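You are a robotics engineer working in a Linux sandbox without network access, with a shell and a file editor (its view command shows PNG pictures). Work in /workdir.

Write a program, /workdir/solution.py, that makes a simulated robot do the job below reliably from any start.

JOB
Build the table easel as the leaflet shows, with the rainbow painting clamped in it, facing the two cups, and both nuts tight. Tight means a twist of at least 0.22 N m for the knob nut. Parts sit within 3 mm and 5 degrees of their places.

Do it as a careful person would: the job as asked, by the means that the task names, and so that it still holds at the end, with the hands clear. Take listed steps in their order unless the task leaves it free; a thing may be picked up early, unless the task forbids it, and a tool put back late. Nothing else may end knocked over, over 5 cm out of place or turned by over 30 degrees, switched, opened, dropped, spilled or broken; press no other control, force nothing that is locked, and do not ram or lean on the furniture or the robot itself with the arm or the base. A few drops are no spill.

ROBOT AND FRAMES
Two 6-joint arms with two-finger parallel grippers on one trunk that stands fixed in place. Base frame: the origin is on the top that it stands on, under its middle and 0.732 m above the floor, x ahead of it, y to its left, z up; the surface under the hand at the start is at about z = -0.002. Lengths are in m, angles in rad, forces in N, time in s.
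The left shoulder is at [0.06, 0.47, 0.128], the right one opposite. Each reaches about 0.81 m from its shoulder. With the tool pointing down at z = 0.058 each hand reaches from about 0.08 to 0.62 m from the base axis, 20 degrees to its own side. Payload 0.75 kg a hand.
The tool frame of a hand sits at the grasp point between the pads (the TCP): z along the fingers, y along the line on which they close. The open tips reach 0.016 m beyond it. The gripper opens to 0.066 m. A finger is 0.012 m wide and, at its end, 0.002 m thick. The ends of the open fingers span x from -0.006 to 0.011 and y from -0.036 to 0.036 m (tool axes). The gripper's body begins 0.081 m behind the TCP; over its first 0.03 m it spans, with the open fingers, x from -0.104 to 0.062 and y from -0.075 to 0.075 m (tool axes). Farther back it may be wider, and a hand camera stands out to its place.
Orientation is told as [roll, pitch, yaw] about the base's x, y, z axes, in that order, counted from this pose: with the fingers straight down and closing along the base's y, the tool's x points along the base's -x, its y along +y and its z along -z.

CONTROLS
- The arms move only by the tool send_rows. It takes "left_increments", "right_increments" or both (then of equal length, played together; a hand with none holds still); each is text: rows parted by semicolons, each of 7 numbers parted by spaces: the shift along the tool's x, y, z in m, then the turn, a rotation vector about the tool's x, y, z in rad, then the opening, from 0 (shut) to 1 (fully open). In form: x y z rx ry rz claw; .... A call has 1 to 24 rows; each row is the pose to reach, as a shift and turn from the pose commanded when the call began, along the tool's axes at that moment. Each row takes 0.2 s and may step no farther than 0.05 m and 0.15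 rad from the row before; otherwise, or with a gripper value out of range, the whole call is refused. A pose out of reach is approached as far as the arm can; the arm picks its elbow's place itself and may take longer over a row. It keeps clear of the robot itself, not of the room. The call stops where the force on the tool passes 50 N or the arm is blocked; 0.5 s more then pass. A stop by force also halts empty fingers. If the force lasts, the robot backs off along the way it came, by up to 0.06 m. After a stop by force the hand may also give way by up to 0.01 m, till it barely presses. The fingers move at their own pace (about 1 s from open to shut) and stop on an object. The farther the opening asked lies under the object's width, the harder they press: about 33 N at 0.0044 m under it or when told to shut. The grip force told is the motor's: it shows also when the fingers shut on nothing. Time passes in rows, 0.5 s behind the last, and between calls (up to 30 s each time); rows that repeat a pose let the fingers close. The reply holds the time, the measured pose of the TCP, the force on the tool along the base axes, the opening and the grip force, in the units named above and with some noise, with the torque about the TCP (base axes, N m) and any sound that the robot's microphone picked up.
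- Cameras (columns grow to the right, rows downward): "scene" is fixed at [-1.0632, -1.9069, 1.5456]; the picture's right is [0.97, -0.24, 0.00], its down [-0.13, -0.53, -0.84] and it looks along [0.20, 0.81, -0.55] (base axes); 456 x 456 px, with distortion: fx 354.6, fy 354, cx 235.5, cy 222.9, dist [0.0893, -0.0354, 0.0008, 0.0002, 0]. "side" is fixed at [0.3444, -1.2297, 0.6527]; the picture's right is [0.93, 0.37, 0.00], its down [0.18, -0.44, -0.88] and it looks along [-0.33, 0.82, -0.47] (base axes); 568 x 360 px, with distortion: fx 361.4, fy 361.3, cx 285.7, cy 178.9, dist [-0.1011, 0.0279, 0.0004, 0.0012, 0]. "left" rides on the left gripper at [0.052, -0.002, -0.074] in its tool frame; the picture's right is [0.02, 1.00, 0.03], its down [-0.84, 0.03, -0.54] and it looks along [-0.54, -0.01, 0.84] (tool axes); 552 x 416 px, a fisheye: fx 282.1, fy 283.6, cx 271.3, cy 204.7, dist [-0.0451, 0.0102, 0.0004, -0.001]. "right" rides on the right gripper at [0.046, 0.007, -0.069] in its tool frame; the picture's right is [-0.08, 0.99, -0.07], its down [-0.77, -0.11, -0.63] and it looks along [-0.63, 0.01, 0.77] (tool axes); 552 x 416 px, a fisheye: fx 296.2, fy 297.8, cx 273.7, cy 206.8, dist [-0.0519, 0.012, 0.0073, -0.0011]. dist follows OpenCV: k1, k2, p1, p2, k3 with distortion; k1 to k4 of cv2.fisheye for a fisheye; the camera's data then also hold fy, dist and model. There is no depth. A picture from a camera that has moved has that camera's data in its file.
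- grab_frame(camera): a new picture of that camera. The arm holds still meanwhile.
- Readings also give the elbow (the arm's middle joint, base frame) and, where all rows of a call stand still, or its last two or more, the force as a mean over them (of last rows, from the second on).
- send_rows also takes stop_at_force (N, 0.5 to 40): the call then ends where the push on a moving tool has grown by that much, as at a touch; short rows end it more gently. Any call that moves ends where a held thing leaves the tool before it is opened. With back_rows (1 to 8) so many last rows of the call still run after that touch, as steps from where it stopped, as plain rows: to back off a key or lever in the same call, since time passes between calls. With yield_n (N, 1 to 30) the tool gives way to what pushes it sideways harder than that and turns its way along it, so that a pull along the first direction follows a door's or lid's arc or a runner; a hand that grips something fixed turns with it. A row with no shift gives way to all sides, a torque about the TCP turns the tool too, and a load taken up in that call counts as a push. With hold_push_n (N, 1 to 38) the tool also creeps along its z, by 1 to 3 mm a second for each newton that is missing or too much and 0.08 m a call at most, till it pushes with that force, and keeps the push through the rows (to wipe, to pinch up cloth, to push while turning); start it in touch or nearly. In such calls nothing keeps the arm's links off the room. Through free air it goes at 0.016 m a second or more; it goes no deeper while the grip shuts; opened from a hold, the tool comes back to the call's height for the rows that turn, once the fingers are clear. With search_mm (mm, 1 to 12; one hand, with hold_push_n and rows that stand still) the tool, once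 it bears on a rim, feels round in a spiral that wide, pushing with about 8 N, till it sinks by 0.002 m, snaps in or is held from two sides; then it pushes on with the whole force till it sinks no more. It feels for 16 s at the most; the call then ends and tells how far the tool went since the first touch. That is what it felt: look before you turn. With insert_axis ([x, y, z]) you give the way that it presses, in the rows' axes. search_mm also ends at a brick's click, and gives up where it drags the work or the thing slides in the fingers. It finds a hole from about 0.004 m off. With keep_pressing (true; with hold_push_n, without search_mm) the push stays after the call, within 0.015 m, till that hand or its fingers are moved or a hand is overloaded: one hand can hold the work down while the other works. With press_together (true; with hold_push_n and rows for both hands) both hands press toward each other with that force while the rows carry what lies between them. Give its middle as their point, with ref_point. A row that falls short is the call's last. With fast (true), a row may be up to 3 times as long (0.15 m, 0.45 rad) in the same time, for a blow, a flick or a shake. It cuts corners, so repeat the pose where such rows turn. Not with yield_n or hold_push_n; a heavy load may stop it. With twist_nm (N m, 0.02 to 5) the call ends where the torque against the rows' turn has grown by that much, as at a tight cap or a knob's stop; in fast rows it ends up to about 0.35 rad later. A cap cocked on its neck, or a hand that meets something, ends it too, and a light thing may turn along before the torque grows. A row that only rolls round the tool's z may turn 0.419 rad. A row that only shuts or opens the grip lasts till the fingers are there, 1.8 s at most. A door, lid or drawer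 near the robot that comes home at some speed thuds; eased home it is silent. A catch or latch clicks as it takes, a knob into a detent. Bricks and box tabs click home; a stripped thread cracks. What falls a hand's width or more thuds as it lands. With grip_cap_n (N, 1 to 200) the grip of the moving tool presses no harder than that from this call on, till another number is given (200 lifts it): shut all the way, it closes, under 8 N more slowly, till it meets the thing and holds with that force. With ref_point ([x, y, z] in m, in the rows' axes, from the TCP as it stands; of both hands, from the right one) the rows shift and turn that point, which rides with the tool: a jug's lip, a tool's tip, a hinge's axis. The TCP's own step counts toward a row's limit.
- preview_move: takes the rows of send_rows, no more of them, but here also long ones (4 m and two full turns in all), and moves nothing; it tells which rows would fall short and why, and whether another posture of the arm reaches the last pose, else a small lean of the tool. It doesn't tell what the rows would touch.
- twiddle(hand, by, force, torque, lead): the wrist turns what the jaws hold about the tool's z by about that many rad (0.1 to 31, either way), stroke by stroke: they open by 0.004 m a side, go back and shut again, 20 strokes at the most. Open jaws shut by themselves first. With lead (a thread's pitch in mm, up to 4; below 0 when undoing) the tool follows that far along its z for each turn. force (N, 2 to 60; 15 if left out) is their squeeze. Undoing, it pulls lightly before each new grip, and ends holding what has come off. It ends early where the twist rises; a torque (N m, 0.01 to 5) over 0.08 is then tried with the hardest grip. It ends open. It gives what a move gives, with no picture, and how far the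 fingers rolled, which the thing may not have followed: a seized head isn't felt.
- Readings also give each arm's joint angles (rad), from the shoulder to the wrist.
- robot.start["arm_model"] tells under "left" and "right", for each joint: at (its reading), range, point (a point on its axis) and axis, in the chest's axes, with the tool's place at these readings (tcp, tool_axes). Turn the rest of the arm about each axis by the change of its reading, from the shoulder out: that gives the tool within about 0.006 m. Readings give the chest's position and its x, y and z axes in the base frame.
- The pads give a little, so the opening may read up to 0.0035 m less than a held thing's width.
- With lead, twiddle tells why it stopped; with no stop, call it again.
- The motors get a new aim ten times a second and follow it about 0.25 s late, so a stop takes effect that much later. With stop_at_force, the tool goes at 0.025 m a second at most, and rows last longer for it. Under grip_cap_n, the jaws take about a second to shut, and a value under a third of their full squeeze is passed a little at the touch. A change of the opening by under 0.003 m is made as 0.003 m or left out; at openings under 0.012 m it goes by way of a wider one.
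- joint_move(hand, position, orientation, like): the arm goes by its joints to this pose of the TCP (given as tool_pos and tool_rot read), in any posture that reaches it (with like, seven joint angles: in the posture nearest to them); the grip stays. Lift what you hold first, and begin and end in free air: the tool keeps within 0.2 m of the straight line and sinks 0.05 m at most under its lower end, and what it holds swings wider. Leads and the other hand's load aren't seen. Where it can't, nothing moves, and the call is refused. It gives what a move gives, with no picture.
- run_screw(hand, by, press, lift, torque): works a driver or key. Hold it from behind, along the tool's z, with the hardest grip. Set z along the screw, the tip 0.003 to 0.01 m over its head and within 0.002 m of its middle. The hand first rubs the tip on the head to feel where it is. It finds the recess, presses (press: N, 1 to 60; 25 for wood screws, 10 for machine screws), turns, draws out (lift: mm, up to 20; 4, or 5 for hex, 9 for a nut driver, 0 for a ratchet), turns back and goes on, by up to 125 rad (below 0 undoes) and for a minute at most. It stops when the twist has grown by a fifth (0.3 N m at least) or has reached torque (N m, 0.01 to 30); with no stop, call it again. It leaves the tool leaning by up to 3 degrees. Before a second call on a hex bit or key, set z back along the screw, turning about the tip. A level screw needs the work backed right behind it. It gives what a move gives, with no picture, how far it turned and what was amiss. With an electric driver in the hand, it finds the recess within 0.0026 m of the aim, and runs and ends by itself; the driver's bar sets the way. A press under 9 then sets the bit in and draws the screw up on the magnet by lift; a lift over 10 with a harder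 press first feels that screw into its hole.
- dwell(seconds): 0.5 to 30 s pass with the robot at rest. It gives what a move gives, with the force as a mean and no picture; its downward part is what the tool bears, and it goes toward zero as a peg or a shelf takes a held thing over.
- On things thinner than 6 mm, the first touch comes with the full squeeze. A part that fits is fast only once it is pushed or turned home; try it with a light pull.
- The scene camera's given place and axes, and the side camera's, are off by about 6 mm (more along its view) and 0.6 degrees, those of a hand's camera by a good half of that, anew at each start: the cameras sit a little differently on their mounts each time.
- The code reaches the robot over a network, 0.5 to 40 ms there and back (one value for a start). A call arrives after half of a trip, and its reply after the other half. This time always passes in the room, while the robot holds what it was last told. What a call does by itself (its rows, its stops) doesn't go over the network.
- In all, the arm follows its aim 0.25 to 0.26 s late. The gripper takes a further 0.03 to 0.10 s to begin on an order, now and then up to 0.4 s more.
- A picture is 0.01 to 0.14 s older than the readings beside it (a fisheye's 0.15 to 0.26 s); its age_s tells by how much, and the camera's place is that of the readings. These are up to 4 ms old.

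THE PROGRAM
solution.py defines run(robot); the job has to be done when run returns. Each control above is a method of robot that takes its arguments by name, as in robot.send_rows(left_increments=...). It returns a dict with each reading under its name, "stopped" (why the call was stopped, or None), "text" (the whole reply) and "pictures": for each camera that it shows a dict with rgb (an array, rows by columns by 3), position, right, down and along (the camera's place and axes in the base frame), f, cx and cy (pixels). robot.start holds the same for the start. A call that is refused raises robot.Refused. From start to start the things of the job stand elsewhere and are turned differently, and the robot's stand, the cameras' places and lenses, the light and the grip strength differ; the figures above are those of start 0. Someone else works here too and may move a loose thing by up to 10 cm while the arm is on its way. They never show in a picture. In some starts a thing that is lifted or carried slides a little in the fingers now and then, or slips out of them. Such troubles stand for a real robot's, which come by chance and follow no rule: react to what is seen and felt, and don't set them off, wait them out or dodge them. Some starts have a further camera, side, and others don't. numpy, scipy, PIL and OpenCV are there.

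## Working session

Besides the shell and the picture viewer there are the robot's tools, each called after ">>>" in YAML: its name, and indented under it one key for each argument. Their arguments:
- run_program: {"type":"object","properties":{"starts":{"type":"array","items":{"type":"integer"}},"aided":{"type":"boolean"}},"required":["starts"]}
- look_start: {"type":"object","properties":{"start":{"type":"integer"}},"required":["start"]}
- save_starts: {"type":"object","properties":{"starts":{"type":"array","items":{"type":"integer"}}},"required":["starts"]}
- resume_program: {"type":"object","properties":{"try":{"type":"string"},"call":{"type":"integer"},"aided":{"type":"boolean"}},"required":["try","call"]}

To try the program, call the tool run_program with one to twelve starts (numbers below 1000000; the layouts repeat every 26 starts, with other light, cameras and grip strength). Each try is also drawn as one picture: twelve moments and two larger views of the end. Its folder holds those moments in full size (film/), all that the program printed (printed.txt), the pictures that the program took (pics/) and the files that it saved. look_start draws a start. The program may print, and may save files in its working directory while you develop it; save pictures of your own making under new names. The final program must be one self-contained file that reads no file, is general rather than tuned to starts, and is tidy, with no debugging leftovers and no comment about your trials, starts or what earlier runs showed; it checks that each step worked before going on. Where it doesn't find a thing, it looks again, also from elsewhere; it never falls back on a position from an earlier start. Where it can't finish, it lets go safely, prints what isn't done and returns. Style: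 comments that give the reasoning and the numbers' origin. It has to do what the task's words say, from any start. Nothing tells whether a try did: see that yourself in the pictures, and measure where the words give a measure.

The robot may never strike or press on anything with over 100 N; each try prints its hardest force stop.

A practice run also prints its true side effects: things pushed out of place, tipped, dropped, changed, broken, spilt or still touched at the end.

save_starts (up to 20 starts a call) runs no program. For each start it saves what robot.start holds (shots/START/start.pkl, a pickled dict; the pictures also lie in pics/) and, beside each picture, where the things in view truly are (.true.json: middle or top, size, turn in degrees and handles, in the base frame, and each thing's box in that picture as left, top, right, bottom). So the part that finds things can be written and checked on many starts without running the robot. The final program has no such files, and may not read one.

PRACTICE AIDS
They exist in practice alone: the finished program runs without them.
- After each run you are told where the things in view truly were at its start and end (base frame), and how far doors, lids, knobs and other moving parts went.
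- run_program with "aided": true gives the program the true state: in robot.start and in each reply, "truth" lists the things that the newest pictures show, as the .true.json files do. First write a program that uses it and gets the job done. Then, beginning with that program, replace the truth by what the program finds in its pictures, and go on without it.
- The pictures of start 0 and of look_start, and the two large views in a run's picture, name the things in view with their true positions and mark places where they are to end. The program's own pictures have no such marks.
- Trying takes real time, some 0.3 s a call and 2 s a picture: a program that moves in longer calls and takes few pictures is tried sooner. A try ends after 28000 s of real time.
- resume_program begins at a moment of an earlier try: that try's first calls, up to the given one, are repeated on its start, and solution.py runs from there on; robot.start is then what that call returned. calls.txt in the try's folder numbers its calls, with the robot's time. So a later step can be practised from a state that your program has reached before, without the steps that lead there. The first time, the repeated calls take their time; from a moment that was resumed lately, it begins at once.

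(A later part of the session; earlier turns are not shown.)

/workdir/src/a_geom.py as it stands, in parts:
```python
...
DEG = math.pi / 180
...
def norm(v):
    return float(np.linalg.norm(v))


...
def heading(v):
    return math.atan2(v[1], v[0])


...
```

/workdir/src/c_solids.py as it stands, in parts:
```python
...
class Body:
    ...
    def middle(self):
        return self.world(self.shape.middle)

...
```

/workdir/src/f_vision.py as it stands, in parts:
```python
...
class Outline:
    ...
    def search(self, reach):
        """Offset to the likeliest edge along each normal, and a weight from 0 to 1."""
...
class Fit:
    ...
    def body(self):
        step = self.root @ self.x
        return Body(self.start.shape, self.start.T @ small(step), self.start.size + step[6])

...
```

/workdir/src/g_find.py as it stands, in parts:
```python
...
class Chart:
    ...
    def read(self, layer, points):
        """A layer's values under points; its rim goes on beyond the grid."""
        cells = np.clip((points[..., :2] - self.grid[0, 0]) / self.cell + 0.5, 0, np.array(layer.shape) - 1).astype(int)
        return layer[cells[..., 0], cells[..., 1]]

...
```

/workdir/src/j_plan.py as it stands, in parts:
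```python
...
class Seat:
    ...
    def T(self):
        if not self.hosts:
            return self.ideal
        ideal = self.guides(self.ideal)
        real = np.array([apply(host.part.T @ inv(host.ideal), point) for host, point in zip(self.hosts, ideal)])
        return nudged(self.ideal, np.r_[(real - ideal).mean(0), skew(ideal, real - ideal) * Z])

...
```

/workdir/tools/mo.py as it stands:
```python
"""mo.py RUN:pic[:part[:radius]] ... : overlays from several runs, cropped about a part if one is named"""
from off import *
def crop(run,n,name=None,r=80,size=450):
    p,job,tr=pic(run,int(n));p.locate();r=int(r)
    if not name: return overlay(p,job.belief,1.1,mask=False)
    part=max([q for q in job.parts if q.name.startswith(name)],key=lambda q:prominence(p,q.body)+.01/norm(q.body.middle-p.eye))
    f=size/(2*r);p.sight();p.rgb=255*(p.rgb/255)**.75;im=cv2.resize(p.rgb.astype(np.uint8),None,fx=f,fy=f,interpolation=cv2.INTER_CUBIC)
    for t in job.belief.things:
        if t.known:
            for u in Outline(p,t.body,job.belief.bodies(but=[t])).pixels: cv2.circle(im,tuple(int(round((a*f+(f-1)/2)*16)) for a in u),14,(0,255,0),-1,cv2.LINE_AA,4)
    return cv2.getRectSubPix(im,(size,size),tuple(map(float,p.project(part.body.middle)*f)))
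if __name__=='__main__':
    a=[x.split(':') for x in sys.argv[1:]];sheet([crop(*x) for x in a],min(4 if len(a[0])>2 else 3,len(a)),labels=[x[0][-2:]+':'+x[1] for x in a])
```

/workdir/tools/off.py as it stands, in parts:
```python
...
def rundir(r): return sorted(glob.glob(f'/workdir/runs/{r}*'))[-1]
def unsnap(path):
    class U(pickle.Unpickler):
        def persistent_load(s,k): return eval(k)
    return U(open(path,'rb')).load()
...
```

```bash
cd /workdir && tools/lg 038_start0 404 417 2 | cut -c1-150; grep -h "take.*peg" runs/038_start[235]/log.txt; python3 - <<'E'
import re,glob,numpy as np
# lag after the first glide step in reach
L=[]
for f in sorted(glob.glob('/workdir/runs/038_start*/log.txt')):
    ls=open(f).read().split('\n')
    for i,l in enumerate(ls):
        if ' gone ' in l:
            j=i-1;g=[]
            while 'glide' in ls[j] or 'SAID' in ls[j]:
                if 'glide' in ls[j]:
                    m=re.search(r'glide (\S+) \[(.*?)\]',ls[j]);v=np.array(m[2].split(),float);g.append(round(float(m[1])-np.linalg.norm(v[:3]),1))
                j-=1
            L.append(g[::-1])
print(len(L));print([ [float(x) for x in g] for g in L if g and max(g)>2.5])
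E
```

```text
 404 PIC 78 left
 404   fit peg 0.1 66 0.91 1.0
 404 peg cand 0.87 [ 67. 182.  16.] 57 0.7
 404 peg cand 0.5 [ 58. 168.  16.] -119 0.39
 404 peg cand 0.41 [ 78. 200.  16.] -119 0.05
 404 peg cand 0.31 [ 60. 192.  16.] 11 0.07
 404 peg cand 0.31 [ 60. 168.  16.] -74 0.06
 404 peg cand 0.31 [ 75. 170.  16.] 115 0.01
 404 peg cand 0.29 [ 65. 193.  16.] -62 0.01
 404 peg cand 0.28 [ 53. 185.  16.] 126 0.07
 404 fetch peg direct 1.7285741563997226 by table 4.564000147045493 here 0.3583711902276663 finish 0.2515152191990948
 404 take right peg [  5.33   1.43 -13.  ] [-0.93 -0.25  0.26] [-0.25 -0.07 -0.97]
 409 PIC 79 right
 409   fit nut 0.1 54 0.97 0.6
 409   fit peg 0.1 17 0.39 0.4
 409   fit peg 3 15 0.37 0.2
 409   fit peg 0.1 67 0.67 0.7
 409   fit peg 3 67 0.65 0.5
 412 settle 3 1.1 1.3
 413 PIC 80 right
 413   fit nut 0.1 53 0.97 1.9
 413   fit peg 0.1 19 0.33 0.5
 413   fit peg 3 19 0.28 0.2
 413 peg cand 0.15 [ 71. 291.  16.] 0 0.0
 413 peg cand 0.15 [ 74. 316.  16.] 23 0.0
 413 peg cand 0.15 [ 66. 306.  16.] 69 0.0
 413 peg cand 0.15 [ 61. 306.  16.] 115 0.0
 413 peg cand 0.15 [ 71. 299.  16.] 160 0.0
 413 peg cand 0.15 [ 71. 294.  16.] -154 0.0
 413 peg cand 0.15 [ 66. 319.  16.] -131 0.0
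 413 peg cand 0.15 [ 61. 304.  16.] -85 0.0
 413 missing peg 0.33 True [0. 0.]
 413   fit peg 0.1 65 0.64 1.0
 413   fit peg 3 64 0.63 0.4
 414 settle 1 0.8 1.1
 415   glide 8.0 [ 0.5  1.4 -3.7  7.5  3.1 -1.5] [0.2, 1.7, 3.1]
 415 gone [ 1.38 -3.99 25.81  7.46  3.12 -1.47] width 28.1
 415 TROUBLE the fingers didn't close on the peg
 417 MARK fit the pegs real 738 cpu 98 clock 719.4 rss 747
 417 MARK peg real 738 cpu 98 clock 719.4 rss 747
1| 433 take right peg [  4.06  -1.09 -13.  ] [-0.97  0.26 -0.  ] [-0.  0.  1.]
1| 496 take right peg [  3.64  -2.1  -13.  ] [-0.87  0.5  -0.  ] [-0.  0.  1.]
1| 345 take right peg [  4.2   0.  -13. ] [-1.  0. -0.] [ 0.  0. -1.]
1| 373 take left peg [  5.33  -1.43 -13.  ] [-0.93  0.25  0.26] [-0.25  0.07 -0.97]
1| 440 take right peg [  5.51   0.   -13.  ] [-0.97  0.    0.26] [0.26 0.   0.97]
1| 327 take left peg [  5.51   0.   -13.  ] [-0.97  0.    0.26] [0.26 0.   0.97]
1| 350 take right peg [  6.26   0.   -13.  ] [-0.87  0.    0.5 ] [-0.5   0.   -0.87]
1| 437 take left peg [  5.42   3.13 -13.  ] [-0.75 -0.43  0.5 ] [0.43 0.25 0.87]
87
[[4.0], [0.5, -1.8, -0.0, 1.1, 2.1, 3.3], [0.1, -1.5, -1.9, 1.5, 3.6, 5.5], [1.3, 1.4, 2.2, 2.7, 1.5], [1.4, 2.4, 0.5, 1.9, 3.8], [3.1, 1.2, 0.8, 0.9, 1.5, 2.6], [2.1, 2.6, 2.4, 1.7], [3.2, 1.7, 1.2, 2.0, 1.1], [0.3, 0.4, 0.9, 4.7], [1.5, 0.6, 1.6, 6.1], [1.2, 1.3, 0.7, 2.0, 3.1, 4.4], [-0.0, 0.1, -0.0, 2.2, 3.7, 5.4], [1.4, 1.3, 2.4, 2.9]]
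```

```bash
cd /workdir && tools/lq 038_start5 793 1290 1 | cut -c1-200
```

```text
 793 look_at peg 0.73 [0.31 0.28 3.24] TRUE [-0.5 -0.5 0.7] tilt 86
 795 fetch nut direct 0.77 by table 4.54 here 0.39 finish 0.21
 795 take left nut [0. 0. 5.06] [-0.5 0. -0.87] [-0.87 0. 0.5 ]
 805 gone [-0.56 -0.16 -0.5 -2.21 -1.15 -7.67] width 30.1
 829 entered 5.0 of 5.0
 831 short [ 6.82 1.62 15.61]
 837 look_at nut 0.85 [6.55 0.3 0.59] TRUE [ 0.4 -2.3 7.8] tilt 1
 839 look_at peg 0.6 [0.69 1.41 3.66] TRUE [ 0.9 -0.7 0.7] tilt 86
 845 look_at peg 0.67 [0. 0.36 3.23] TRUE [-0.4 0.5 0.7] tilt 86
 863 fetch nut direct 0.69 by table 4.34 here 0.44 finish 0.21
 863 take left nut [0. 0. 4.31] [ 0. 0.26 -0.97] [0. 0.97 0.26]
 872 gone [ 0.49 -0.25 -0.7 2.97 -0.97 9.1 ] width 27.9
 893 entered 4.7 of 5.0
 895 short [ 7.07 1.26 22.82]
 904 look_at nut 0.93 [6.59 0.45 0.21] TRUE [-1.1 -1.9 7.8] tilt 1
 908 look_at peg 0.73 [0.42 0.1 1.62] TRUE [ 0.9 -0.7 0.7] tilt 86
 912 look_at peg 0.65 [-0.32 0.17 5.18] TRUE [-0.4 0.5 0.7] tilt 86
 922 stroke 1 0.08 0.1 2.66 29.5 [ 1.2 1.89 12.99] TRUE [-1.1 -1.9 7.8] tilt 1
 932 stroke 2 0.08 0.12 2.66 30.7 [ 1.7 3.15 13.79] TRUE [-2.1 -2.8 6.8] tilt 1
 941 stroke 3 0.06 0.1 2.66 30.4 [ 1.45 2.23 12.95] TRUE [-2.1 -2.8 5.8] tilt 1
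 950 stroke 4 0.1 0.09 2.66 28.5 [ 0.93 3.27 13.86] TRUE [-2.1 -2.8 4.8] tilt 1
 959 stroke 5 0.06 0.12 2.67 30.1 [ 1.39 2.98 13.56] TRUE [-0.1 -1.9 3.8] tilt 1
 969 look_at peg 0.42 [0. 0. 0.] TRUE [ 0.9 -0.7 0.7] tilt 86
 972 look_at peg 0.71 [0.98 0.05 0.96] TRUE [ 0.9 -0.7 0.7] tilt 86
 977 look_at peg 0.6 [1.34 0.97 5.61] TRUE [-2.5 -0.4 0.7] tilt 86
 977 press left [-0.54 0.54 0.64] 0.14
 996 look_at peg 0.79 [0.23 0.24 0.55] TRUE [-0.8 -0.8 0.7] tilt 88
1004 stroke 6 0.07 0.11 2.66 30.7 [ 0.99 1.98 12.83] TRUE [-0.4 -3. 3.8] tilt 1
1013 stroke 7 0.08 0.07 2.66 29.1 [ 0.19 2.29 13.49] TRUE [-0.4 -3. 2.8] tilt 1
1022 SAID send_rows ['stopped in row 12 (left hand): the held thing left the tool; the commanded pose is now the measured one'] stopped in row 12 (left hand): t
1022 stroke 8 0.05 -0.02 1.75 14.6 [ 5.32 3.76 13.73] TRUE [-1.4 -3. 1.8] tilt 1
1037 pull 0.07 [0.23 0.24 0.3 0.3 0.32] 29.8 1844.4
1045 look_at nut 0.61 [1.51 2.08 1.19] TRUE [-0. -2.6 0.8] tilt 1
1049 missing base 0.13 True [0. 0.]
1049 look_at peg 0.42 [0. 0. 0.] TRUE [2.3 0.2 0.7] tilt 86
1052 missing base 0.04 False [-21.85 3.72]
1052 look_at peg 0.69 [1.99 0.9 4.66] TRUE [2.3 0.2 0.7] tilt 86
1052 press right [-0.24 -0.24 0.94] 0.17
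1056 missing base 0.22 True [0. 0.]
1059 missing base 0.2 True [0. 0.]
1077 look_at peg 0.77 [1.67 0.26 0.39] TRUE [1.1 0.9 0.7] tilt 87
1083 look_at peg 0.86 [0.65 0.24 3.59] TRUE [-1.3 -0.9 0.7] tilt 86
1094 stroke 1 0.06 0.13 2.62 30.4 [ 0.69 -0.5 13.26] TRUE [-1.2 -1.7 7.8] tilt 1
1103 stroke 2 0.1 0.14 2.61 30.4 [-0.22 -0.16 13.9 ] TRUE [-0.2 -1.5 6.8] tilt 1
1119 stroke 3 0.07 0.1 2.61 29.1 [ 0.34 0.23 12.69] TRUE [-0.2 -1.5 5.8] tilt 1
1128 stroke 4 0.1 0.1 2.62 29.1 [ 0.92 -0.86 13.36] TRUE [ 0. -2.5 4.8] tilt 1
1137 stroke 5 0.09 0.13 2.61 30.7 [ 0.58 -0.81 13.68] TRUE [ 1. -2.2 3.8] tilt 1
1147 look_at peg 0.42 [0. 0. 0.] TRUE [2.3 0.2 0.7] tilt 86
1150 look_at peg 0.67 [1.07 0.8 0.96] TRUE [2.3 0.2 0.7] tilt 86
1153 look_at peg 0.72 [1.09 0.12 5.57] TRUE [-1.5 0. 0.7] tilt 86
1153 press left [-0.41 0.41 0.82] 0.13
1171 look_at peg 0.88 [0.19 0.07 1.76] TRUE [-0.5 0.3 0.7] tilt 87
1182 stroke 6 0.06 0.09 2.61 30.4 [ 0.2 -2.37 14.35] TRUE [ 0.3 -3.4 2.8] tilt 1
1191 stroke 7 0.07 0.1 2.61 28.5 [ 0.78 -1.39 13.55] TRUE [ 1. -2.2 2.8] tilt 1
1200 SAID send_rows ['stopped in row 13 (right hand): the held thing left the tool; the commanded pose is now the measured one'] stopped in row 13 (right hand):
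1200 stroke 8 0.05 0.02 1.87 2.5 [-0.81 -0.03 14.01] TRUE [-0.3 -1.4 1.8] tilt 0
1215 pull 0.06 [0.27 0.26 0.32 0.39 0.32] 29.8 2240.2
1222 look_at nut 0.58 [-0.34 0.28 3.41] TRUE [-0.1 -2.4 0.8] tilt 1
1224 missing base 0.05 True [0. 0.]
1224 look_at peg 0.42 [0. 0. 0.] TRUE [ 2.5 -0.3 0.7] tilt 86
1227 missing base 0.16 False [27.71 -8.88]
1227 look_at peg 0.77 [1.67 0.29 2.02] TRUE [ 2.5 -0.3 0.7] tilt 86
1227 press right [-0.54 0.54 0.64] 0.18
1247 look_at peg 0.65 [0.72 0.25 0.77] TRUE [1.1 0. 0.7] tilt 87
1251 look_at peg 0.86 [0.61 0.17 1.17] TRUE [-0.8 -0.1 0.7] tilt 87
1254 lost cup 0.55
1256 fetch cup direct 0.51 by table 4.27 here 0.20 finish 0.28
1256 take right cup [ 0. 0. 22.] [-0.22 -0.13 -0.97] [-0.84 -0.48 0.26]
1265 gone [-1.33 0.59 -1.19 -1.35 2.19 2.43] width 35.0
1282 TROUBLE no hand finds a place to look from
1286 SAID send_rows ['right hand out of reach, approached as far as the arm can: row 17 (row 17: joint 6 at its end (1 is at the shoulder); short by 0.00 m and 
1286 TROUBLE the right arm was stopped: out of reach
```

```bash
cd /workdir && cat > tools/basepath.py <<'E'
"""basepath.py RUN : true and believed base pose whenever it changed"""
from off import *
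r=sys.argv[1];last=None
calls={int(l.split()[-2]):int(l[2:6]) for l in open(rundir(r)+'/log.txt') if ' PIC ' in l}
for n in sorted(calls):
    try: p,job,tr=unsnap(f'{rundir(r)}/st/p{n:03d}.pkl')
    except FileNotFoundError: continue
    for t in tr:
        if t['name']=='easel base':
            v=np.r_[np.array(t['centre'][:2])*1e3,t['yaw']]
            if last is None or abs(v-last).max()>2.5:
                print(calls[n],'p%d'%n,v.round(),np.r_[job.base.body.middle[:2]*1e3,heading(job.base.T[:3,0])/DEG].round(),end=' | ');last=v
print()
E
for s in 5 3 2; do tools/py tools/basepath.py 038_start$s; done
```

```text
6 p1 [355.  44. -79.] [  0. -21.   0.] | 79 p29 [230.   9. -89.] [238.  11. -88.] | 996 p171 [230.   6. -89.] [238.   7. -89.] | 1028 p175 [220.   3. -88.] [236.   7. -88.] | 1045 p176 [ 204.   10. -104.] [234.   7. -88.] | 1071 p181 [ 205.   14. -104.] [ 212.   15. -104.] | 1171 p194 [ 204.    9. -104.] [ 212.   11. -104.] | 1196 p197 [ 203.    6. -105.] [ 211.    8. -105.] | 1206 p198 [ 224.   -8. -114.] [ 212.    6. -104.] | 1222 p199 [ 231.   -9. -121.] [ 212.    5. -104.] | 1245 p204 [ 233.   -5. -121.] [ 240.   -4. -121.] | 1408 p230 [ 238.    1. -122.] [ 241.   -4. -121.] | 
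6 p1 [276.  17.  73.] [  0. -21.   0.] | 80 p29 [255.  -1.  87.] [259.  -1.  88.] | 1226 p192 [255.   5.  87.] [261.   5.  87.] | 1266 p196 [271.  22.  97.] [260.   7.  86.] | 1576 p234 [271.  18.  97.] [273.  19.  97.] | 
6 p1 [370.  10. -99.] [  0. -21.   0.] | 132 p39 [258.  -7. -84.] [255.  -9. -84.] | 1747 p276 [257. -12. -86.] [255. -12. -87.] | 1971 p309 [257. -16. -88.] [255. -16. -89.] | 
```

```bash
cd /workdir && tools/lg 038_start3 1226 1298 1 | grep -v PIC | cut -c1-230;  tools/lg 038_start2 1592 1810 1 | grep -vE "PIC|look_at" | cut -c1-200; sed -n 1240,1251p runs/038_start3/calls.txt | cut -c1-100
```

```text
1226 look_at peg 0.7 [-0.05  0.43  1.67] TRUE [0.5 0.4 1.3] tilt 90
1226 MARK nut real 1943 cpu 168 clock 2288.7 rss 745
1233 settle 2 0.6 0.2
1236 stroke 6 0.09 0.12 2.77 31.3 [-1.7   0.17 12.96] TRUE [ 1.3 -3.2  3. ] tilt 1
1249 SAID send_rows ['stops so far: 1, the hardest at 50 N', 'stopped in row 7 (left hand): the force on the tool passed its limit at 50 N (the readings are from after the stop); the commanded pose is now the measured one'] stoppe
1249 TROUBLE the left arm was stopped: stopped in row 7 (left hand): the force on the tool passed its limit at 50 N (the readings are from after the stop); the commanded pose is now the measured one
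1250 SAID send_rows ['stops so far: 1, the hardest at 50 N'] None
1251 SAID send_rows ['stops so far: 1, the hardest at 50 N'] None
1251 MARK fit the nuts real 2001 cpu 169 clock 2343.9 rss 745
1251 MARK nut real 2001 cpu 169 clock 2343.9 rss 745
1252 SAID send_rows ['stops so far: 1, the hardest at 50 N'] None
1253 SAID joint_move ['stops so far: 1, the hardest at 50 N'] None
1254 SAID send_rows ['stops so far: 1, the hardest at 50 N'] None
1256 SAID send_rows ['stops so far: 1, the hardest at 50 N'] None
1257 SAID send_rows ['stops so far: 1, the hardest at 50 N'] None
1257 settle 2 1.0 1.2
1258 SAID send_rows ['stops so far: 1, the hardest at 50 N'] None
1259 SAID send_rows ['stops so far: 1, the hardest at 50 N'] None
1260 SAID send_rows ['stops so far: 1, the hardest at 50 N', 'stopped in row 14 (left hand): the held thing left the tool; the commanded pose is now the measured one'] stopped in row 14 (left hand): the held thing left the tool; t
1260 stroke 8 0.08 -0.07 2.77 18.4 [ 4.63  0.34 15.3 ] TRUE [-0.7 -3.3  2. ] tilt 1
1261 SAID send_rows ['stops so far: 1, the hardest at 50 N'] None
1262 SAID send_rows ['stops so far: 1, the hardest at 50 N'] None
1263 SAID joint_move ['stops so far: 1, the hardest at 50 N'] None
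1264 SAID send_rows ['stops so far: 1, the hardest at 50 N'] None
1265 SAID send_rows ['stops so far: 1, the hardest at 50 N'] None
1267 SAID send_rows ['stops so far: 1, the hardest at 50 N'] None
1267 settle 1 0.7 1.3
1268 SAID send_rows ['stops so far: 1, the hardest at 50 N'] None
1269 SAID send_rows ['stops so far: 1, the hardest at 50 N'] None
1270 SAID send_rows ['stops so far: 1, the hardest at 50 N'] None
1271 SAID send_rows ['stops so far: 1, the hardest at 50 N'] None
1272 SAID send_rows ['stops so far: 1, the hardest at 50 N'] None
1273 SAID send_rows ['stops so far: 1, the hardest at 50 N'] None
1274 SAID send_rows ['stops so far: 1, the hardest at 50 N'] None
1275 SAID send_rows ['stops so far: 1, the hardest at 50 N'] None
1276 SAID send_rows ['stops so far: 1, the hardest at 50 N'] None
1277 SAID send_rows ['stops so far: 1, the hardest at 50 N'] None
1278 SAID send_rows ['stops so far: 1, the hardest at 50 N'] None
1279 SAID send_rows ['stops so far: 1, the hardest at 50 N'] None
1279 pull 0.08499999999999999 [0.04 0.02 0.15 0.11 0.18 0.21 0.3  0.27 0.28 0.31] 28.6 2383.7
1280 SAID send_rows ['stops so far: 1, the hardest at 50 N'] None
1281 SAID send_rows ['stops so far: 1, the hardest at 50 N'] None
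1282 SAID send_rows ['stops so far: 1, the hardest at 50 N'] None
1283 SAID send_rows ['stops so far: 1, the hardest at 50 N'] None
1284 SAID send_rows ['stops so far: 1, the hardest at 50 N'] None
1285 SAID send_rows ['stops so far: 1, the hardest at 50 N'] None
1286 SAID send_rows ['stops so far: 1, the hardest at 50 N'] None
1287 SAID send_rows ['stops so far: 1, the hardest at 50 N'] None
1288 look_at nut 0.62 [1.05 2.29 2.81] TRUE [-0.9 -1.2  1. ] tilt 0
1289 SAID send_rows ['stops so far: 1, the hardest at 50 N'] None
1290 SAID send_rows ['stops so far: 1, the hardest at 50 N'] None
1291 look_at peg 0.42 [0. 0. 0.] TRUE [ 0.4 -0.9  0.3] tilt 87
1292 SAID send_rows ['stops so far: 1, the hardest at 50 N'] None
1293 SAID send_rows ['stops so far: 1, the hardest at 50 N'] None
1294 missing base 0.18 False [11.96 14.66]
1294 look_at peg 0.84 [-0.37  0.38  2.04] TRUE [ 0.4 -0.9  0.3] tilt 87
1295 SAID send_rows ['stops so far: 1, the hardest at 50 N'] None
1296 SAID send_rows ['stops so far: 1, the hardest at 50 N'] None
1297 SAID send_rows ['stops so far: 1, the hardest at 50 N'] None
1298 look_at peg 0.8 [-1.56  0.07  3.9 ] TRUE [-0.2 -0.1  0.3] tilt 87
1298 MARK fit the cups real 2075 cpu 173 clock 2437.0 rss 745
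1298 MARK cup real 2075 cpu 173 clock 2437.0 rss 745
1592 MARK nut real 2404 cpu 218 clock 2878.0 rss 739
1602 settle 5 0.4 0.2
1605 stroke 1 0.07 0.1 2.69 30.2 [ 0.71  1.03 13.29] TRUE [-0.4 -3.   6.9] tilt 1
1611 settle 1 0.9 0.6
1614 stroke 2 0.09 0.11 2.69 31.6 [ 0.76  1.52 12.59] TRUE [-1.4 -2.9  5.9] tilt 1
1622 settle 3 0.8 0.2
1625 stroke 3 0.09 0.12 2.69 29.4 [ 1.53  1.37 13.84] TRUE [-2.4 -2.9  4.9] tilt 1
1634 settle 4 0.9 1.5
1637 stroke 4 0.11 0.1 2.69 31.1 [ 1.04  3.42 13.48] TRUE [-0.4 -3.   3.9] tilt 1
1643 settle 1 0.3 1.3
1646 stroke 5 0.09 0.13 2.7 31.4 [ 1.01  2.64 12.89] TRUE [-0.4 -3.   2.9] tilt 1
1651 TROUBLE the left arm can't reach that far
1651 MARK fit the nuts real 2512 cpu 220 clock 3014.1 rss 739
1651 MARK nut real 2512 cpu 220 clock 3014.1 rss 739
1657 settle 3 1.0 1.5
1660 stroke 6 0.11 0.08 2.7 29.4 [ 1.52  1.76 13.33] TRUE [-1.4 -2.9  1.9] tilt 1
1666 settle 1 0.9 1.5
1669 SAID send_rows ['stopped in row 13 (left hand): the held thing left the tool; the commanded pose is now the measured one'] stopped in row 13 (left hand): the held thing left the tool; the command
1669 stroke 7 0.11 -0.09 1.95 23.2 [11.79  5.22 13.23] TRUE [-2.4 -2.9  0.9] tilt 1
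1676 settle 1 0.8 0.5
1683 pull 0.09999999999999999 [0.23 0.26 0.31 0.36 0.43] 28.6 3070.4
1704 MARK nut real 2591 cpu 225 clock 3122.0 rss 739
1711 settle 2 0.2 0.9
1714 stroke 1 0.12 0.13 2.75 29.7 [-1.59 -0.53 12.71] TRUE [ 1.2 -2.5  6.9] tilt 1
1720 settle 1 0.4 0.3
1723 stroke 2 0.08 0.15 2.74 31.4 [-1.36 -0.14 13.42] TRUE [ 2.2 -2.6  5.9] tilt 1
1729 settle 1 0.6 1.0
1732 stroke 3 0.07 0.15 2.74 29.4 [-2.13  0.74 13.87] TRUE [ 1.2 -2.5  4.9] tilt 1
1739 settle 2 0.6 1.6
1742 stroke 4 0.13 0.12 2.75 31.1 [-3.13 -0.63 13.33] TRUE [ 2.2 -2.6  3.9] tilt 1
1748 settle 1 0.7 0.8
1751 stroke 5 0.07 0.11 2.75 31.6 [-1.47  0.26 14.01] TRUE [-0.7 -3.1  2.9] tilt 1
1756 TROUBLE the right arm can't reach that far
1756 MARK fit the nuts real 2684 cpu 227 clock 3245.5 rss 739
1756 MARK nut real 2684 cpu 227 clock 3245.5 rss 739
1762 settle 3 0.4 0.2
1765 stroke 6 0.11 0.08 2.75 29.4 [-0.14 -1.4  15.58] TRUE [-0.7 -3.1  1.9] tilt 1
1772 settle 2 0.8 0.5
1775 SAID send_rows ['stopped in row 14 (right hand): the held thing left the tool; the commanded pose is now the measured one'] stopped in row 14 (right hand): the held thing left the tool; the comma
1775 stroke 7 0.1 0.03 2.39 10.4 [-9.55  6.68 14.97] TRUE [-1.1 -3.   0.9] tilt 1
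1784 settle 3 0.4 0.9
1792 pull 0.09000000000000001 [0.11 0.23 0.23 0.38 0.38 0.42] 28.6 3311.9
1810 MARK fit the cups real 2771 cpu 232 clock 3355.9 rss 739
1810 MARK cup real 2771 cpu 232 clock 3355.9 rss 739
1240 2323.6 s send_rows
1241 2323.7 s grab_frame
1242 2326.1 s send_rows
1243 2328.3 s send_rows
1244 2330.4 s send_rows
1245 2332.6 s send_rows
1246 2334.7 s send_rows
1247 2336.8 s send_rows
1248 2339.0 s send_rows
1249 2340.9 s send_rows
1250 2341.8 s send_rows
1251 2343.9 s send_rows
```

```bash
cd /workdir && tools/lg 038_start3 1226 1256 2 | grep -v SAID | cut -c1-100 | tr '\n' ';' | sed -E 's/  +/ /g'; tools/py tools/mo.py 038_start3:193 038_start3:194 038_start3:195
```

```text
1226 PIC 192 right;1226 fit base 0.1 272 0.52 5.4;1226 fit base 3 269 0.66 2.9;1226 fit clamp bar 0.1 196 0.91 1.7;1226 fit ledge 0.1 153 0.75 3.2;1226 fit upright 0.1 168 0.86 2.7;1226 fit upright 0.1 59 0.19 2.3;1226 fit foot rail 0.1 196 0.67 1.6;1226 fit head rail 0.1 117 0.58 2.1;1226 fit nut 0.1 17 0.6 0.2;1226 fit peg 0.1 23 0.33 0.9;1226 fit peg 0.1 48 0.7 1.1;1226 fit peg 3 49 0.62 0.6;1226 look_at peg 0.7 [-0.05 0.43 1.67] TRUE [0.5 0.4 1.3] tilt 90;1226 MARK nut real 1943 cpu 168 clock 2288.7 rss 745;1231 PIC 193 left;1231 fit base 0.1 72 0.81 1.8;1231 fit clamp bar 0.1 33 0.3 4.6;1231 fit head rail 0.1 46 0.75 4.2;1231 fit nut 0.1 62 0.74 1.1;1233 settle 2 0.6 0.2;1236 stroke 6 0.09 0.12 2.77 31.3 [-1.7 0.17 12.96] TRUE [ 1.3 -3.2 3. ] tilt 1;1241 PIC 194 left;1241 fit base 0.1 73 0.9 1.3;1241 fit clamp bar 0.1 39 0.6 0.9;1241 fit head rail 0.1 46 0.97 1.3;1241 fit nut 0.1 65 0.75 1.0;1249 TROUBLE the left arm was stopped: stopped in row 7 (left hand): the force on the tool passed it;1251 MARK fit the nuts real 2001 cpu 169 clock 2343.9 rss 745;1251 MARK nut real 2001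 cpu 169 clock 2343.9 rss 745;1255 PIC 195 left;1255 fit base 0.1 70 0.9 2.2;1255 fit clamp bar 0.1 36 0.53 0.9;1255 fit head rail 0.1 44 0.95 0.7;1255 fit nut 0.1 68 0.74 1.4;
```

View /workdir/tmp/a.png

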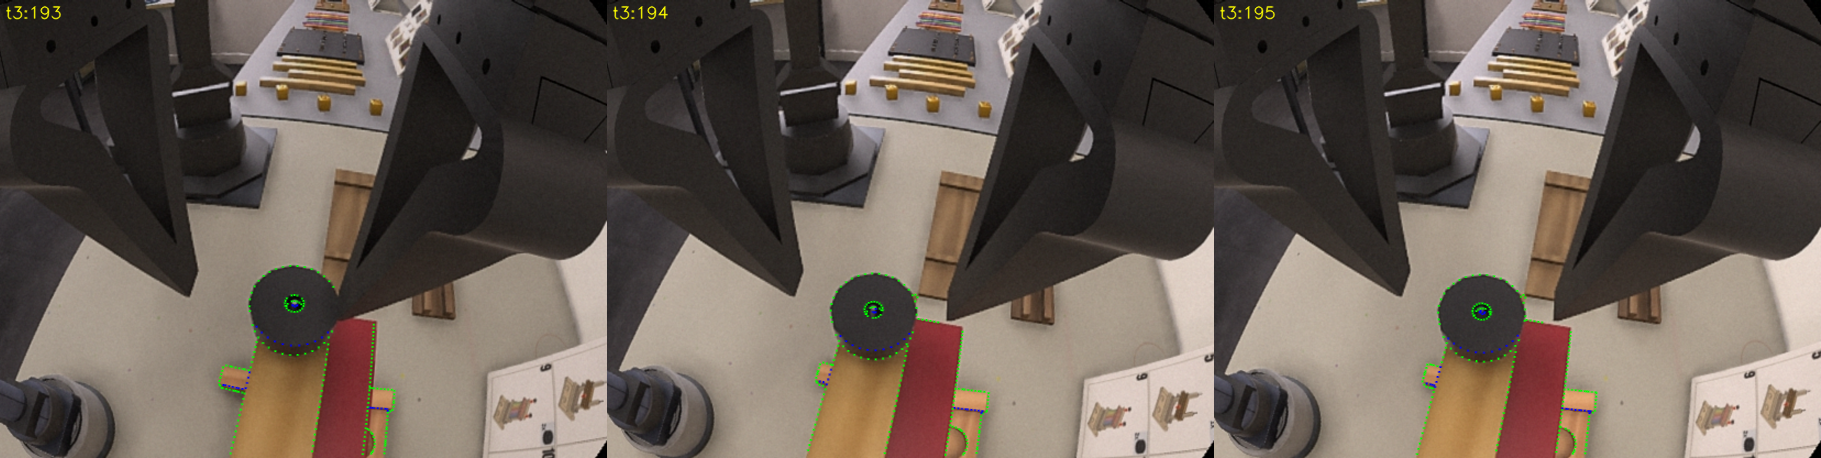

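```bash
cd /workdir && tools/lq 038_start2 653 830 1 | cut -c1-130; tools/lq 038_start2 833 1310 1 | grep -E "take|gone|short"; tools/lq 038_start2 1250 1310 1 | cut -c1-130;  tools/lg 038_start2 653 830 1 | grep -E "PIC" | tr '\n' ';'; for s in 3 5; do grep -A12 "take.*painting" runs/038_start$s/log.txt | grep -E "take"; done
```

```text
 653 look_at peg 0.51 [0.47 0.54 3.9 ] TRUE [-1. 0.6 0. ] tilt 86
 655 fetch painting direct 0.40 by table 4.30 here 0.11 finish 0.21
 655 take left painting [ 0. 0. 40.] [ 0.26 0. -0.97] [-0.97 0. -0.26]
 669 gone [ 0.92 -0.27 -0.65 -0.82 -0.05 -1.05] width 15.7
 690 entered -1.3 of 5.2
 691 blocked at [-2.53 -1.15 1.28 -9.19 -4.98 -1.15] [2.1, -7.1, 3.6] 
 711 entered 6.1 of 5.2
 714 entered 5.7 of 14.4
 715 blocked at [ 3.26 0.59 -5.75 -6.93 1.56 -3.55] [-1.5, -0.1, 0.9] 
 745 entered 5.7 of 5.2
 749 entered 8.9 of 14.4
 750 blocked at [ 3.33 0.05 -8.93 -5.12 0.76 -4.27] [-0.6, 1.1, 0.3] 
 769 entered 6.3 of 5.2
 773 entered 10.7 of 14.4
 774 blocked at [ 3.64 0.31 -10.67 -3.76 1.62 0.89] [0.6, -3.9, 2.9] 
 791 entered 4.6 of 5.2
 796 entered 10.7 of 14.4
 797 blocked at [ 2.92 0.79 -10.72 -2.46 -3.12 -1.86] [0.0, -4.0, 3.0] 
 813 entered 5.8 of 5.2
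 817 entered 10.3 of 14.4
 818 blocked at [ 2.9 0.84 -10.27 -3.25 1.19 -6.39] [1.5, -3.3, 2.6] 
 819 TROUBLE the painting doesn't go in
 836 take left painting [ 0. 0. 40.] [ 0.26 0. -0.97] [-0.97 0. -0.26]
 845 gone [ 0.67 -0.41 -0.3 1.18 1.85 3.47] width 15.7
 993 take left painting [26. 0. 40.] [ 0.26 0. -0.97] [-0.97 0. -0.26]
1002 gone [ 0.21 -1.08 -0.35 3.8 -0.72 2.25] width 15.7
1195 take left painting [26. 0. 40.] [ 0.5 0. -0.87] [-0.87 0. -0.5 ]
1204 gone [-0.96 -0.4 -0.56 -4.57 3.23 -4.03] width 15.7
1243 short [-0.59 2.28 7.96]
1251 look_at painting 0.75 [0.1 0.62 1.49] TRUE [ 1. -1.1 -0.5] tilt 1
1253 look_at peg 0.66 [1.41 0.81 1.42] TRUE [ 1.5 -0.8 0. ] tilt 86
1253 press right [-0.57 0. 0.82] 0.33
1273 look_at peg 0.58 [0.04 0.36 0.6 ] TRUE [-0.5 -0.6 1. ] tilt 90
1279 look_at peg 0.42 [0. 0. 0.] TRUE [-2.1 -0.3 0. ] tilt 86
1282 look_at peg 0.83 [2.24 0.37 4.51] TRUE [-2.1 -0.3 0. ] tilt 86
1282 press left [-0.32 0.13 0.94] 0.37
1308 look_at peg 0.63 [-0.24 0.04 2.2 ] TRUE [0. 0.4 1. ] tilt 87
 653 PIC 113 left; 655 PIC 114 left; 658 PIC 115 left; 664 PIC 116 left; 671 PIC 117 left; 674 PIC 118 left; 679 PIC 119 right; 691 PIC 120 right; 693 PIC 121 left; 697 PIC 122 right; 701 PIC 123 right; 715 PIC 124 right; 717 PIC 125 left; 722 PIC 126 right; 735 PIC 127 right; 750 PIC 128 right; 752 PIC 129 left; 758 PIC 130 right; 774 PIC 131 right; 776 PIC 132 left; 783 PIC 133 right; 787 PIC 134 right; 797 PIC 135 right; 799 PIC 136 left; 804 PIC 137 right; 809 PIC 138 right; 818 PIC 139 right; 825 PIC 140 left;1| 643 take left painting [ 0.  0. 40.] [-0.26  0.   -0.97] [-0.97  0.    0.26]
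1| 608 take left painting [ 0.  0. 40.] [ 0.26  0.   -0.97] [0.97 0.   0.26]
```

```bash
cd /workdir && tools/lg 038_start2 764 797 2 | grep -E "glide|entered" | sed -E 's/  +/ /g' | cut -c1-100; for s in 3 5; do tools/lg 038_start$s 600 700 1 | grep -E "entered|blocked|look_at painting|look_at ledge"; done; tools/lg 038_start2 600 660 1 | grep -E "look_at ledge"; tools/py tools/off.py 038_start2 124,128,131,135 "f=1.6,cols=2"
```

```text
 766 glide -2.0 [-0. -0.2 1.3 -6.4 -1.6 2.1] [5.1, -11.1, 2.4]
 767 glide 1.0 [-0.6 1.2 -0.1 0. 1.2 1.9] [2.3, -5.0, -0.5]
 768 glide 4.0 [-0.4 -0.2 -2.4 -6.3 0.7 2.9] [3.9, -8.7, 2.0]
 769 glide 6.7 [-0.7 0.4 -6.3 -1.6 2.3 1.6] [2.3, -4.7, -1.7]
 769 entered 6.3 of 5.2
 770 glide 9.7 [ 1.4 0.9 -8.7 -1. 2.8 0. ] [-3.8, 6.1, -3.1]
 771 glide 12.7 [ 1.4 0.9 -8.7 -1. 2.8 0. ] [-2.3, 1.6, -0.6]
 772 glide 14.7 [ 1.6 0.4 -9.2 -3.8 1.6 0.5] [0.4, -2.8, 2.7]
 773 glide 16.7 [ 1.7 0.3 -10.7 -3.8 1.6 0.9] [0.6, -3.9, 2.9]
 773 entered 10.7 of 14.4
 789 glide -2.0 [-1.3 -0.3 0.7 3.7 3.6 1.6] [4.5, -10.8, 2.4]
 790 glide 1.0 [-1.2 -0.5 -1.3 0.1 2.1 2.6] [4.6, -11.6, 2.7]
 791 glide 4.0 [-1.2 -0.3 -4.6 0.2 1.2 -0.3] [4.7, -10.3, 1.9]
 791 entered 4.6 of 5.2
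 792 glide 7.0 [ 0.3 -0.4 -5. -9.6 -2. -3.1] [0.2, -3.0, -0.2]
 793 glide 10.0 [ 0.1 0.2 -7.3 -5.9 -0.3 -2.8] [1.3, -4.2, 1.5]
 794 glide 13.0 [ 0.2 -0.2 -7.2 -7.7 -1.4 -3.6] [0.2, -2.9, 1.8]
 795 glide 15.0 [ 0.5 0.2 -9.4 -5.1 -2.4 -3.1] [-0.4, -1.3, 0.4]
 796 glide 17.0 [ 0.7 0.7 -10.7 -2.5 -3.1 -1.9] [0.0, -4.0, 3.0]
 796 entered 10.7 of 14.4
 608 entered 40.3 of 40.1
 632 look_at ledge 0.89 [-0.01  0.63  1.68] TRUE [-0.4 -1.2  0.6] tilt 2
 674 entered 4.9 of 5.1
 676 entered 14.0 of 14.4
 686 look_at painting 0.57 [-0.09  0.64  1.65] TRUE [-2.  -1.1  0.1] tilt 1
 642 entered 4.9 of 5.0
 646 entered 14.3 of 14.0
 656 look_at painting 0.83 [0.58 1.99 1.15] TRUE [ 0.  -1.   0.3] tilt 1
 646 look_at ledge 0.85 [0.46 0.19 1.53] TRUE [-0.3 -1.2  0.2] tilt 2
```

View /workdir/tmp/a.png

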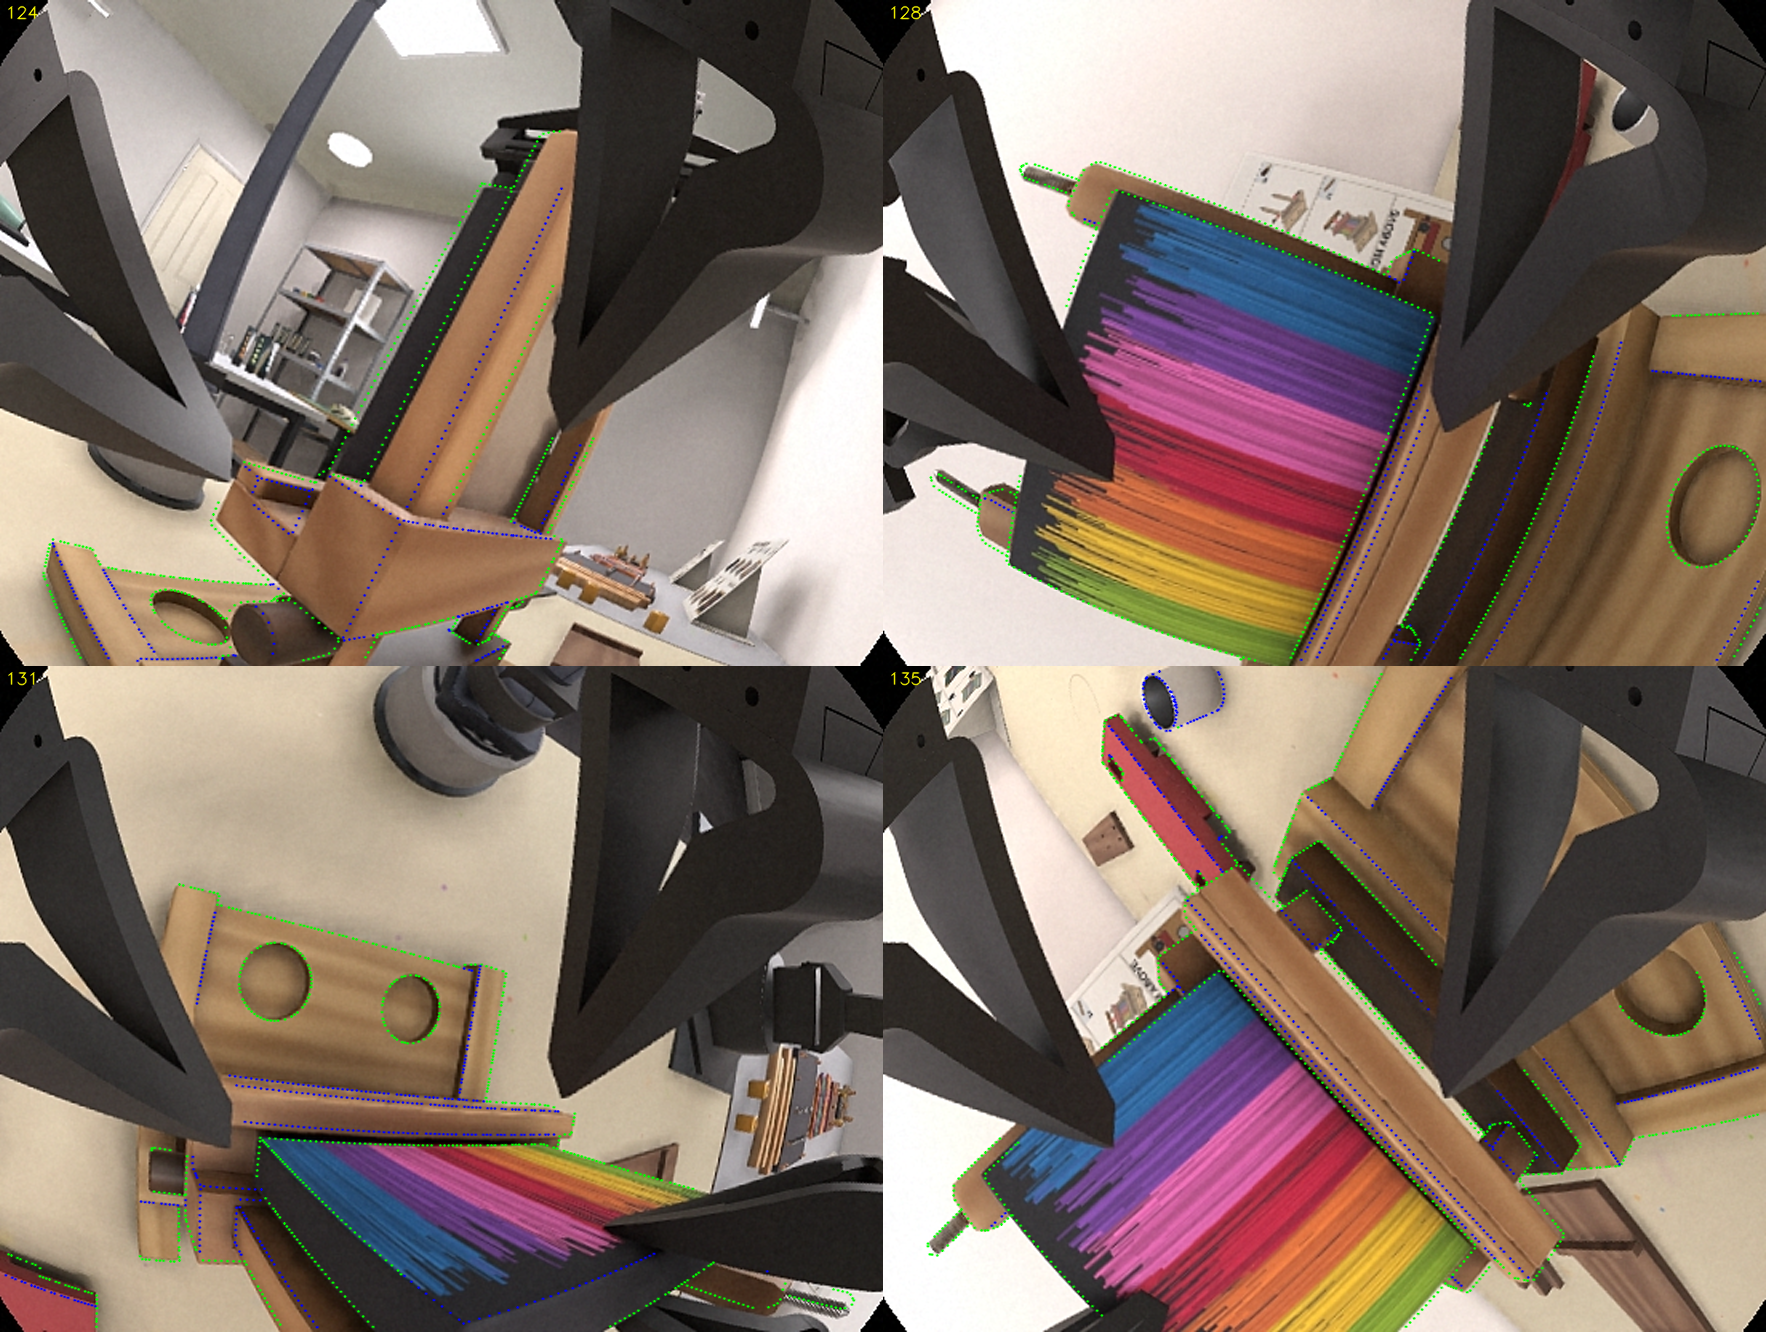

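```bash
cd /workdir && tools/lg 038_start5 503 545 2 | grep -E "PIC|fit ledge|take|TROUB" | sed -E 's/  +/ /g' | tr '\n' ';'; echo; for s in 0 1 2 3 4 5; do grep -E "PIC|lost|look_at .* 0.42|missing" runs/038_start$s/log.txt | grep -B1 -E "lost|look_at|missing" | grep -v "^--" | sed -E 's/  +/ /g; s/^1\| ?[0-9]+ //; s/\[.*//; s/ (left|right)//' | tr '\n' ' '; echo; done
```

```text
 503 PIC 86 left; 507 PIC 87 right; 507 fit ledge 0.1 418 0.9 1.8; 507 take right ledge [56. 1.5 25.7] [-0.87 0. -0.5 ] [ 0.5 0. -0.87]; 510 PIC 88 right; 510 fit ledge 0.1 240 0.41 1.1; 510 fit ledge 3 241 0.36 0.7; 512 PIC 89 right; 512 fit ledge 0.1 248 0.39 1.1; 512 fit ledge 3 250 0.4 0.7; 512 TROUBLE the ledge is no longer where it was; 516 PIC 90 left; 516 fit ledge 0.1 116 0.99 1.0; 520 PIC 91 right; 520 fit ledge 0.1 458 0.95 1.4; 520 take right ledge [56. 1.5 25.7] [-0.87 0. -0.5 ] [ 0.5 0. -0.87]; 524 PIC 92 right; 524 fit ledge 0.1 250 0.44 1.4; 524 fit ledge 3 250 0.4 0.8; 525 PIC 93 right; 525 fit ledge 0.1 248 0.39 1.3; 525 fit ledge 3 250 0.38 0.7; 525 TROUBLE the ledge is no longer where it was; 529 PIC 94 left; 529 fit ledge 0.1 48 0.93 0.6; 533 PIC 95 right; 533 fit ledge 0.1 385 0.94 0.7; 533 take right ledge [76. 1.5 26.19] [-0.71 0. -0.71] [ 0.71 0. -0.71]; 537 PIC 96 right; 537 fit ledge 0.1 247 0.61 1.1; 537 fit ledge 3 247 0.57 0.8; 538 PIC 97 right; 538 fit ledge 0.1 246 0.62 2.2; 538 fit ledge 3 248 0.59 1.6; 545 PIC 98 right; 545 fit ledge 0.7 145 0.72 0.8; 545 fit ledge 5 146 0.72 0.4; 545 fit ledge 8 145 0.66 0.2;
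PIC 27 lost foot rail 0 PIC 42 missing base 0.22 True  PIC 62 lost peg 0.565107721936315 PIC 80 missing peg 0.33 True  
PIC 21 missing upright 0.28 True  missing peg 0.33 True  PIC 35 missing head rail 0.18 True  
PIC 26 missing foot rail 0.18 True  PIC 45 missing base 0.31 True  missing foot rail 0.0 True  PIC 51 missing foot rail 0.0 True  PIC 88 look_at peg 0.42  PIC 211 look_at peg 0.42  PIC 227 look_at peg 0.53  PIC 228 look_at peg 0.42  PIC 270 look_at peg 0.42  PIC 280 look_at nut 0.42  PIC 313 look_at nut 0.42  PIC 315 look_at head rail 0.42  PIC 320 look_at peg 0.42  PIC 321 look_at foot rail 0.42  
PIC 44 missing nut 0.34 True  PIC 49 missing ledge 0.34 True  PIC 56 missing nut 0.24 True  PIC 68 missing nut 0.28 True  PIC 114 missing nut 0.07 True  PIC 116 missing nut 0.13 True  PIC 127 look_at peg 0.42  PIC 129 missing nut 0.16 True  PIC 168 look_at peg 0.42  PIC 177 look_at nut 0.42  PIC 198 look_at peg 0.42  PIC 199 missing base 0.18 False  PIC 237 look_at nut 0.42  
PIC 20 missing base 0.05 False  PIC 67 lost peg 0.2515678219428879 PIC 94 missing nut 0.1 True  
PIC 23 missing peg 0.29 True  PIC 24 missing nut 0.07 True  PIC 45 look_at upright 0.9  PIC 70 missing peg 0.26 True  PIC 71 missing peg 0.29 True  PIC 72 missing nut 0.23 True  missing peg 0.24 True  PIC 84 missing nut 0.1 True  PIC 88 missing base 0.22 True  PIC 89 missing base 0.19 True  PIC 92 missing base 0.21 True  PIC 93 missing base 0.2 True  PIC 103 look_at peg 0.42  PIC 117 missing nut 0.3 True  PIC 118 missing nut 0.27 True  PIC 119 missing nut 0.06 True  PIC 166 look_at peg 0.42  PIC 177 missing base 0.13 True  look_at peg 0.42  PIC 178 missing base 0.04 False  PIC 179 missing base 0.22 True  PIC 180 missing base 0.2 True  PIC 189 look_at peg 0.42  PIC 200 missing base 0.05 True  look_at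 peg 0.42  PIC 201 missing base 0.16 False  PIC 207 lost cup 0.5589261765991741 PIC 223 lost cup 0.4457142538235358 PIC 237 lost cup 0.5699943892089993 
```

```bash
cd /workdir && cat tools/why.py; tools/py tools/why.py 038_start5:89:ledge 038_start5:89:base 038_start5:207:cup 038_start5:223:cup 038_start0:27:foot 038_start5:103:peg 038_start3:127:peg 038_start2:280:nut
```

```text
"""why.py RUN pic:part ... : zoomed view of a part's fit; green = edge found, red = missed, cyan/magenta = faint ones"""
from off import *
def why(run,n,name,size=460):
    p,job,tr=pic(run,n);p.locate()
    part=max([q for q in job.parts if q.name.startswith(name) and q.known],key=lambda q:prominence(p,q.body))
    f=Fit(p,part);o=f.outline;o.place(f.body());off,seen=o.search(1.5);ok=ramp(seen,.1,.35)*ramp(abs(off),1.5,.7)>.5
    c=(o.pixels.max(0)+o.pixels.min(0))/2;r=np.ptp(o.pixels,axis=0).max()/2+10;z=size/(2*r)
    M=np.array([[z,0,size/2-z*c[0]],[0,z,size/2-z*c[1]]])
    im=cv2.warpAffine((255*(p.rgb/255)**.7).astype(np.uint8),M,(size,size),flags=cv2.INTER_CUBIC)
    for u,g,s in zip(o.pixels,ok,o.faint): cv2.circle(im,tuple(int(16*a) for a in M@np.r_[u,1]),24,[[(255,0,0),(255,0,255)],[(0,255,0),(0,255,255)]][int(g)][int(s)],-1,cv2.LINE_AA,4)
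    print(n,name,f.count,round(f.quality,2),round(f.colour_match(),2));return im
if __name__=='__main__':
    a=sys.argv;ims=[why(*(([a[1]] if x.count(':')==1 else [])+[int(y) if y.isdigit() and y[0]!='0' else y for y in x.split(':')])) for x in a[2:]];sheet(ims,min(4,len(ims)))
89 base 116 0.61 0.27
207 cup 145 0.51 1.0Traceback (most recent call last):
  File "/workdir/tools/why.py", line 13, in <module>
    a=sys.argv;ims=[why(*(([a[1]] if x.count(':')==1 else [])+[int(y) if y.isdigit() and y[0]!='0' else y for y in x.split(':')])) for x in a[2:]];sheet(ims,min(4,len(ims)))
                    ~~~^^^^^^^^^^^^^^^^^^^^^^^^^^^^^^^^^^^^^^^^^^^^^^^^^^^^^^^^^^^^^^^^^^^^^^^^^^^^^^^^^^^^^^^^^^^^^^^^^^^^^^^^^^^
  File "/workdir/tools/why.py", line 6, in why
    f=Fit(p,part);o=f.outline;o.place(f.body());off,seen=o.search(1.5);ok=ramp(seen,.1,.35)*ramp(abs(off),1.5,.7)>.5
                    ^^^^^^^^^
AttributeError: 'Fit' object has no attribute 'outline'
```

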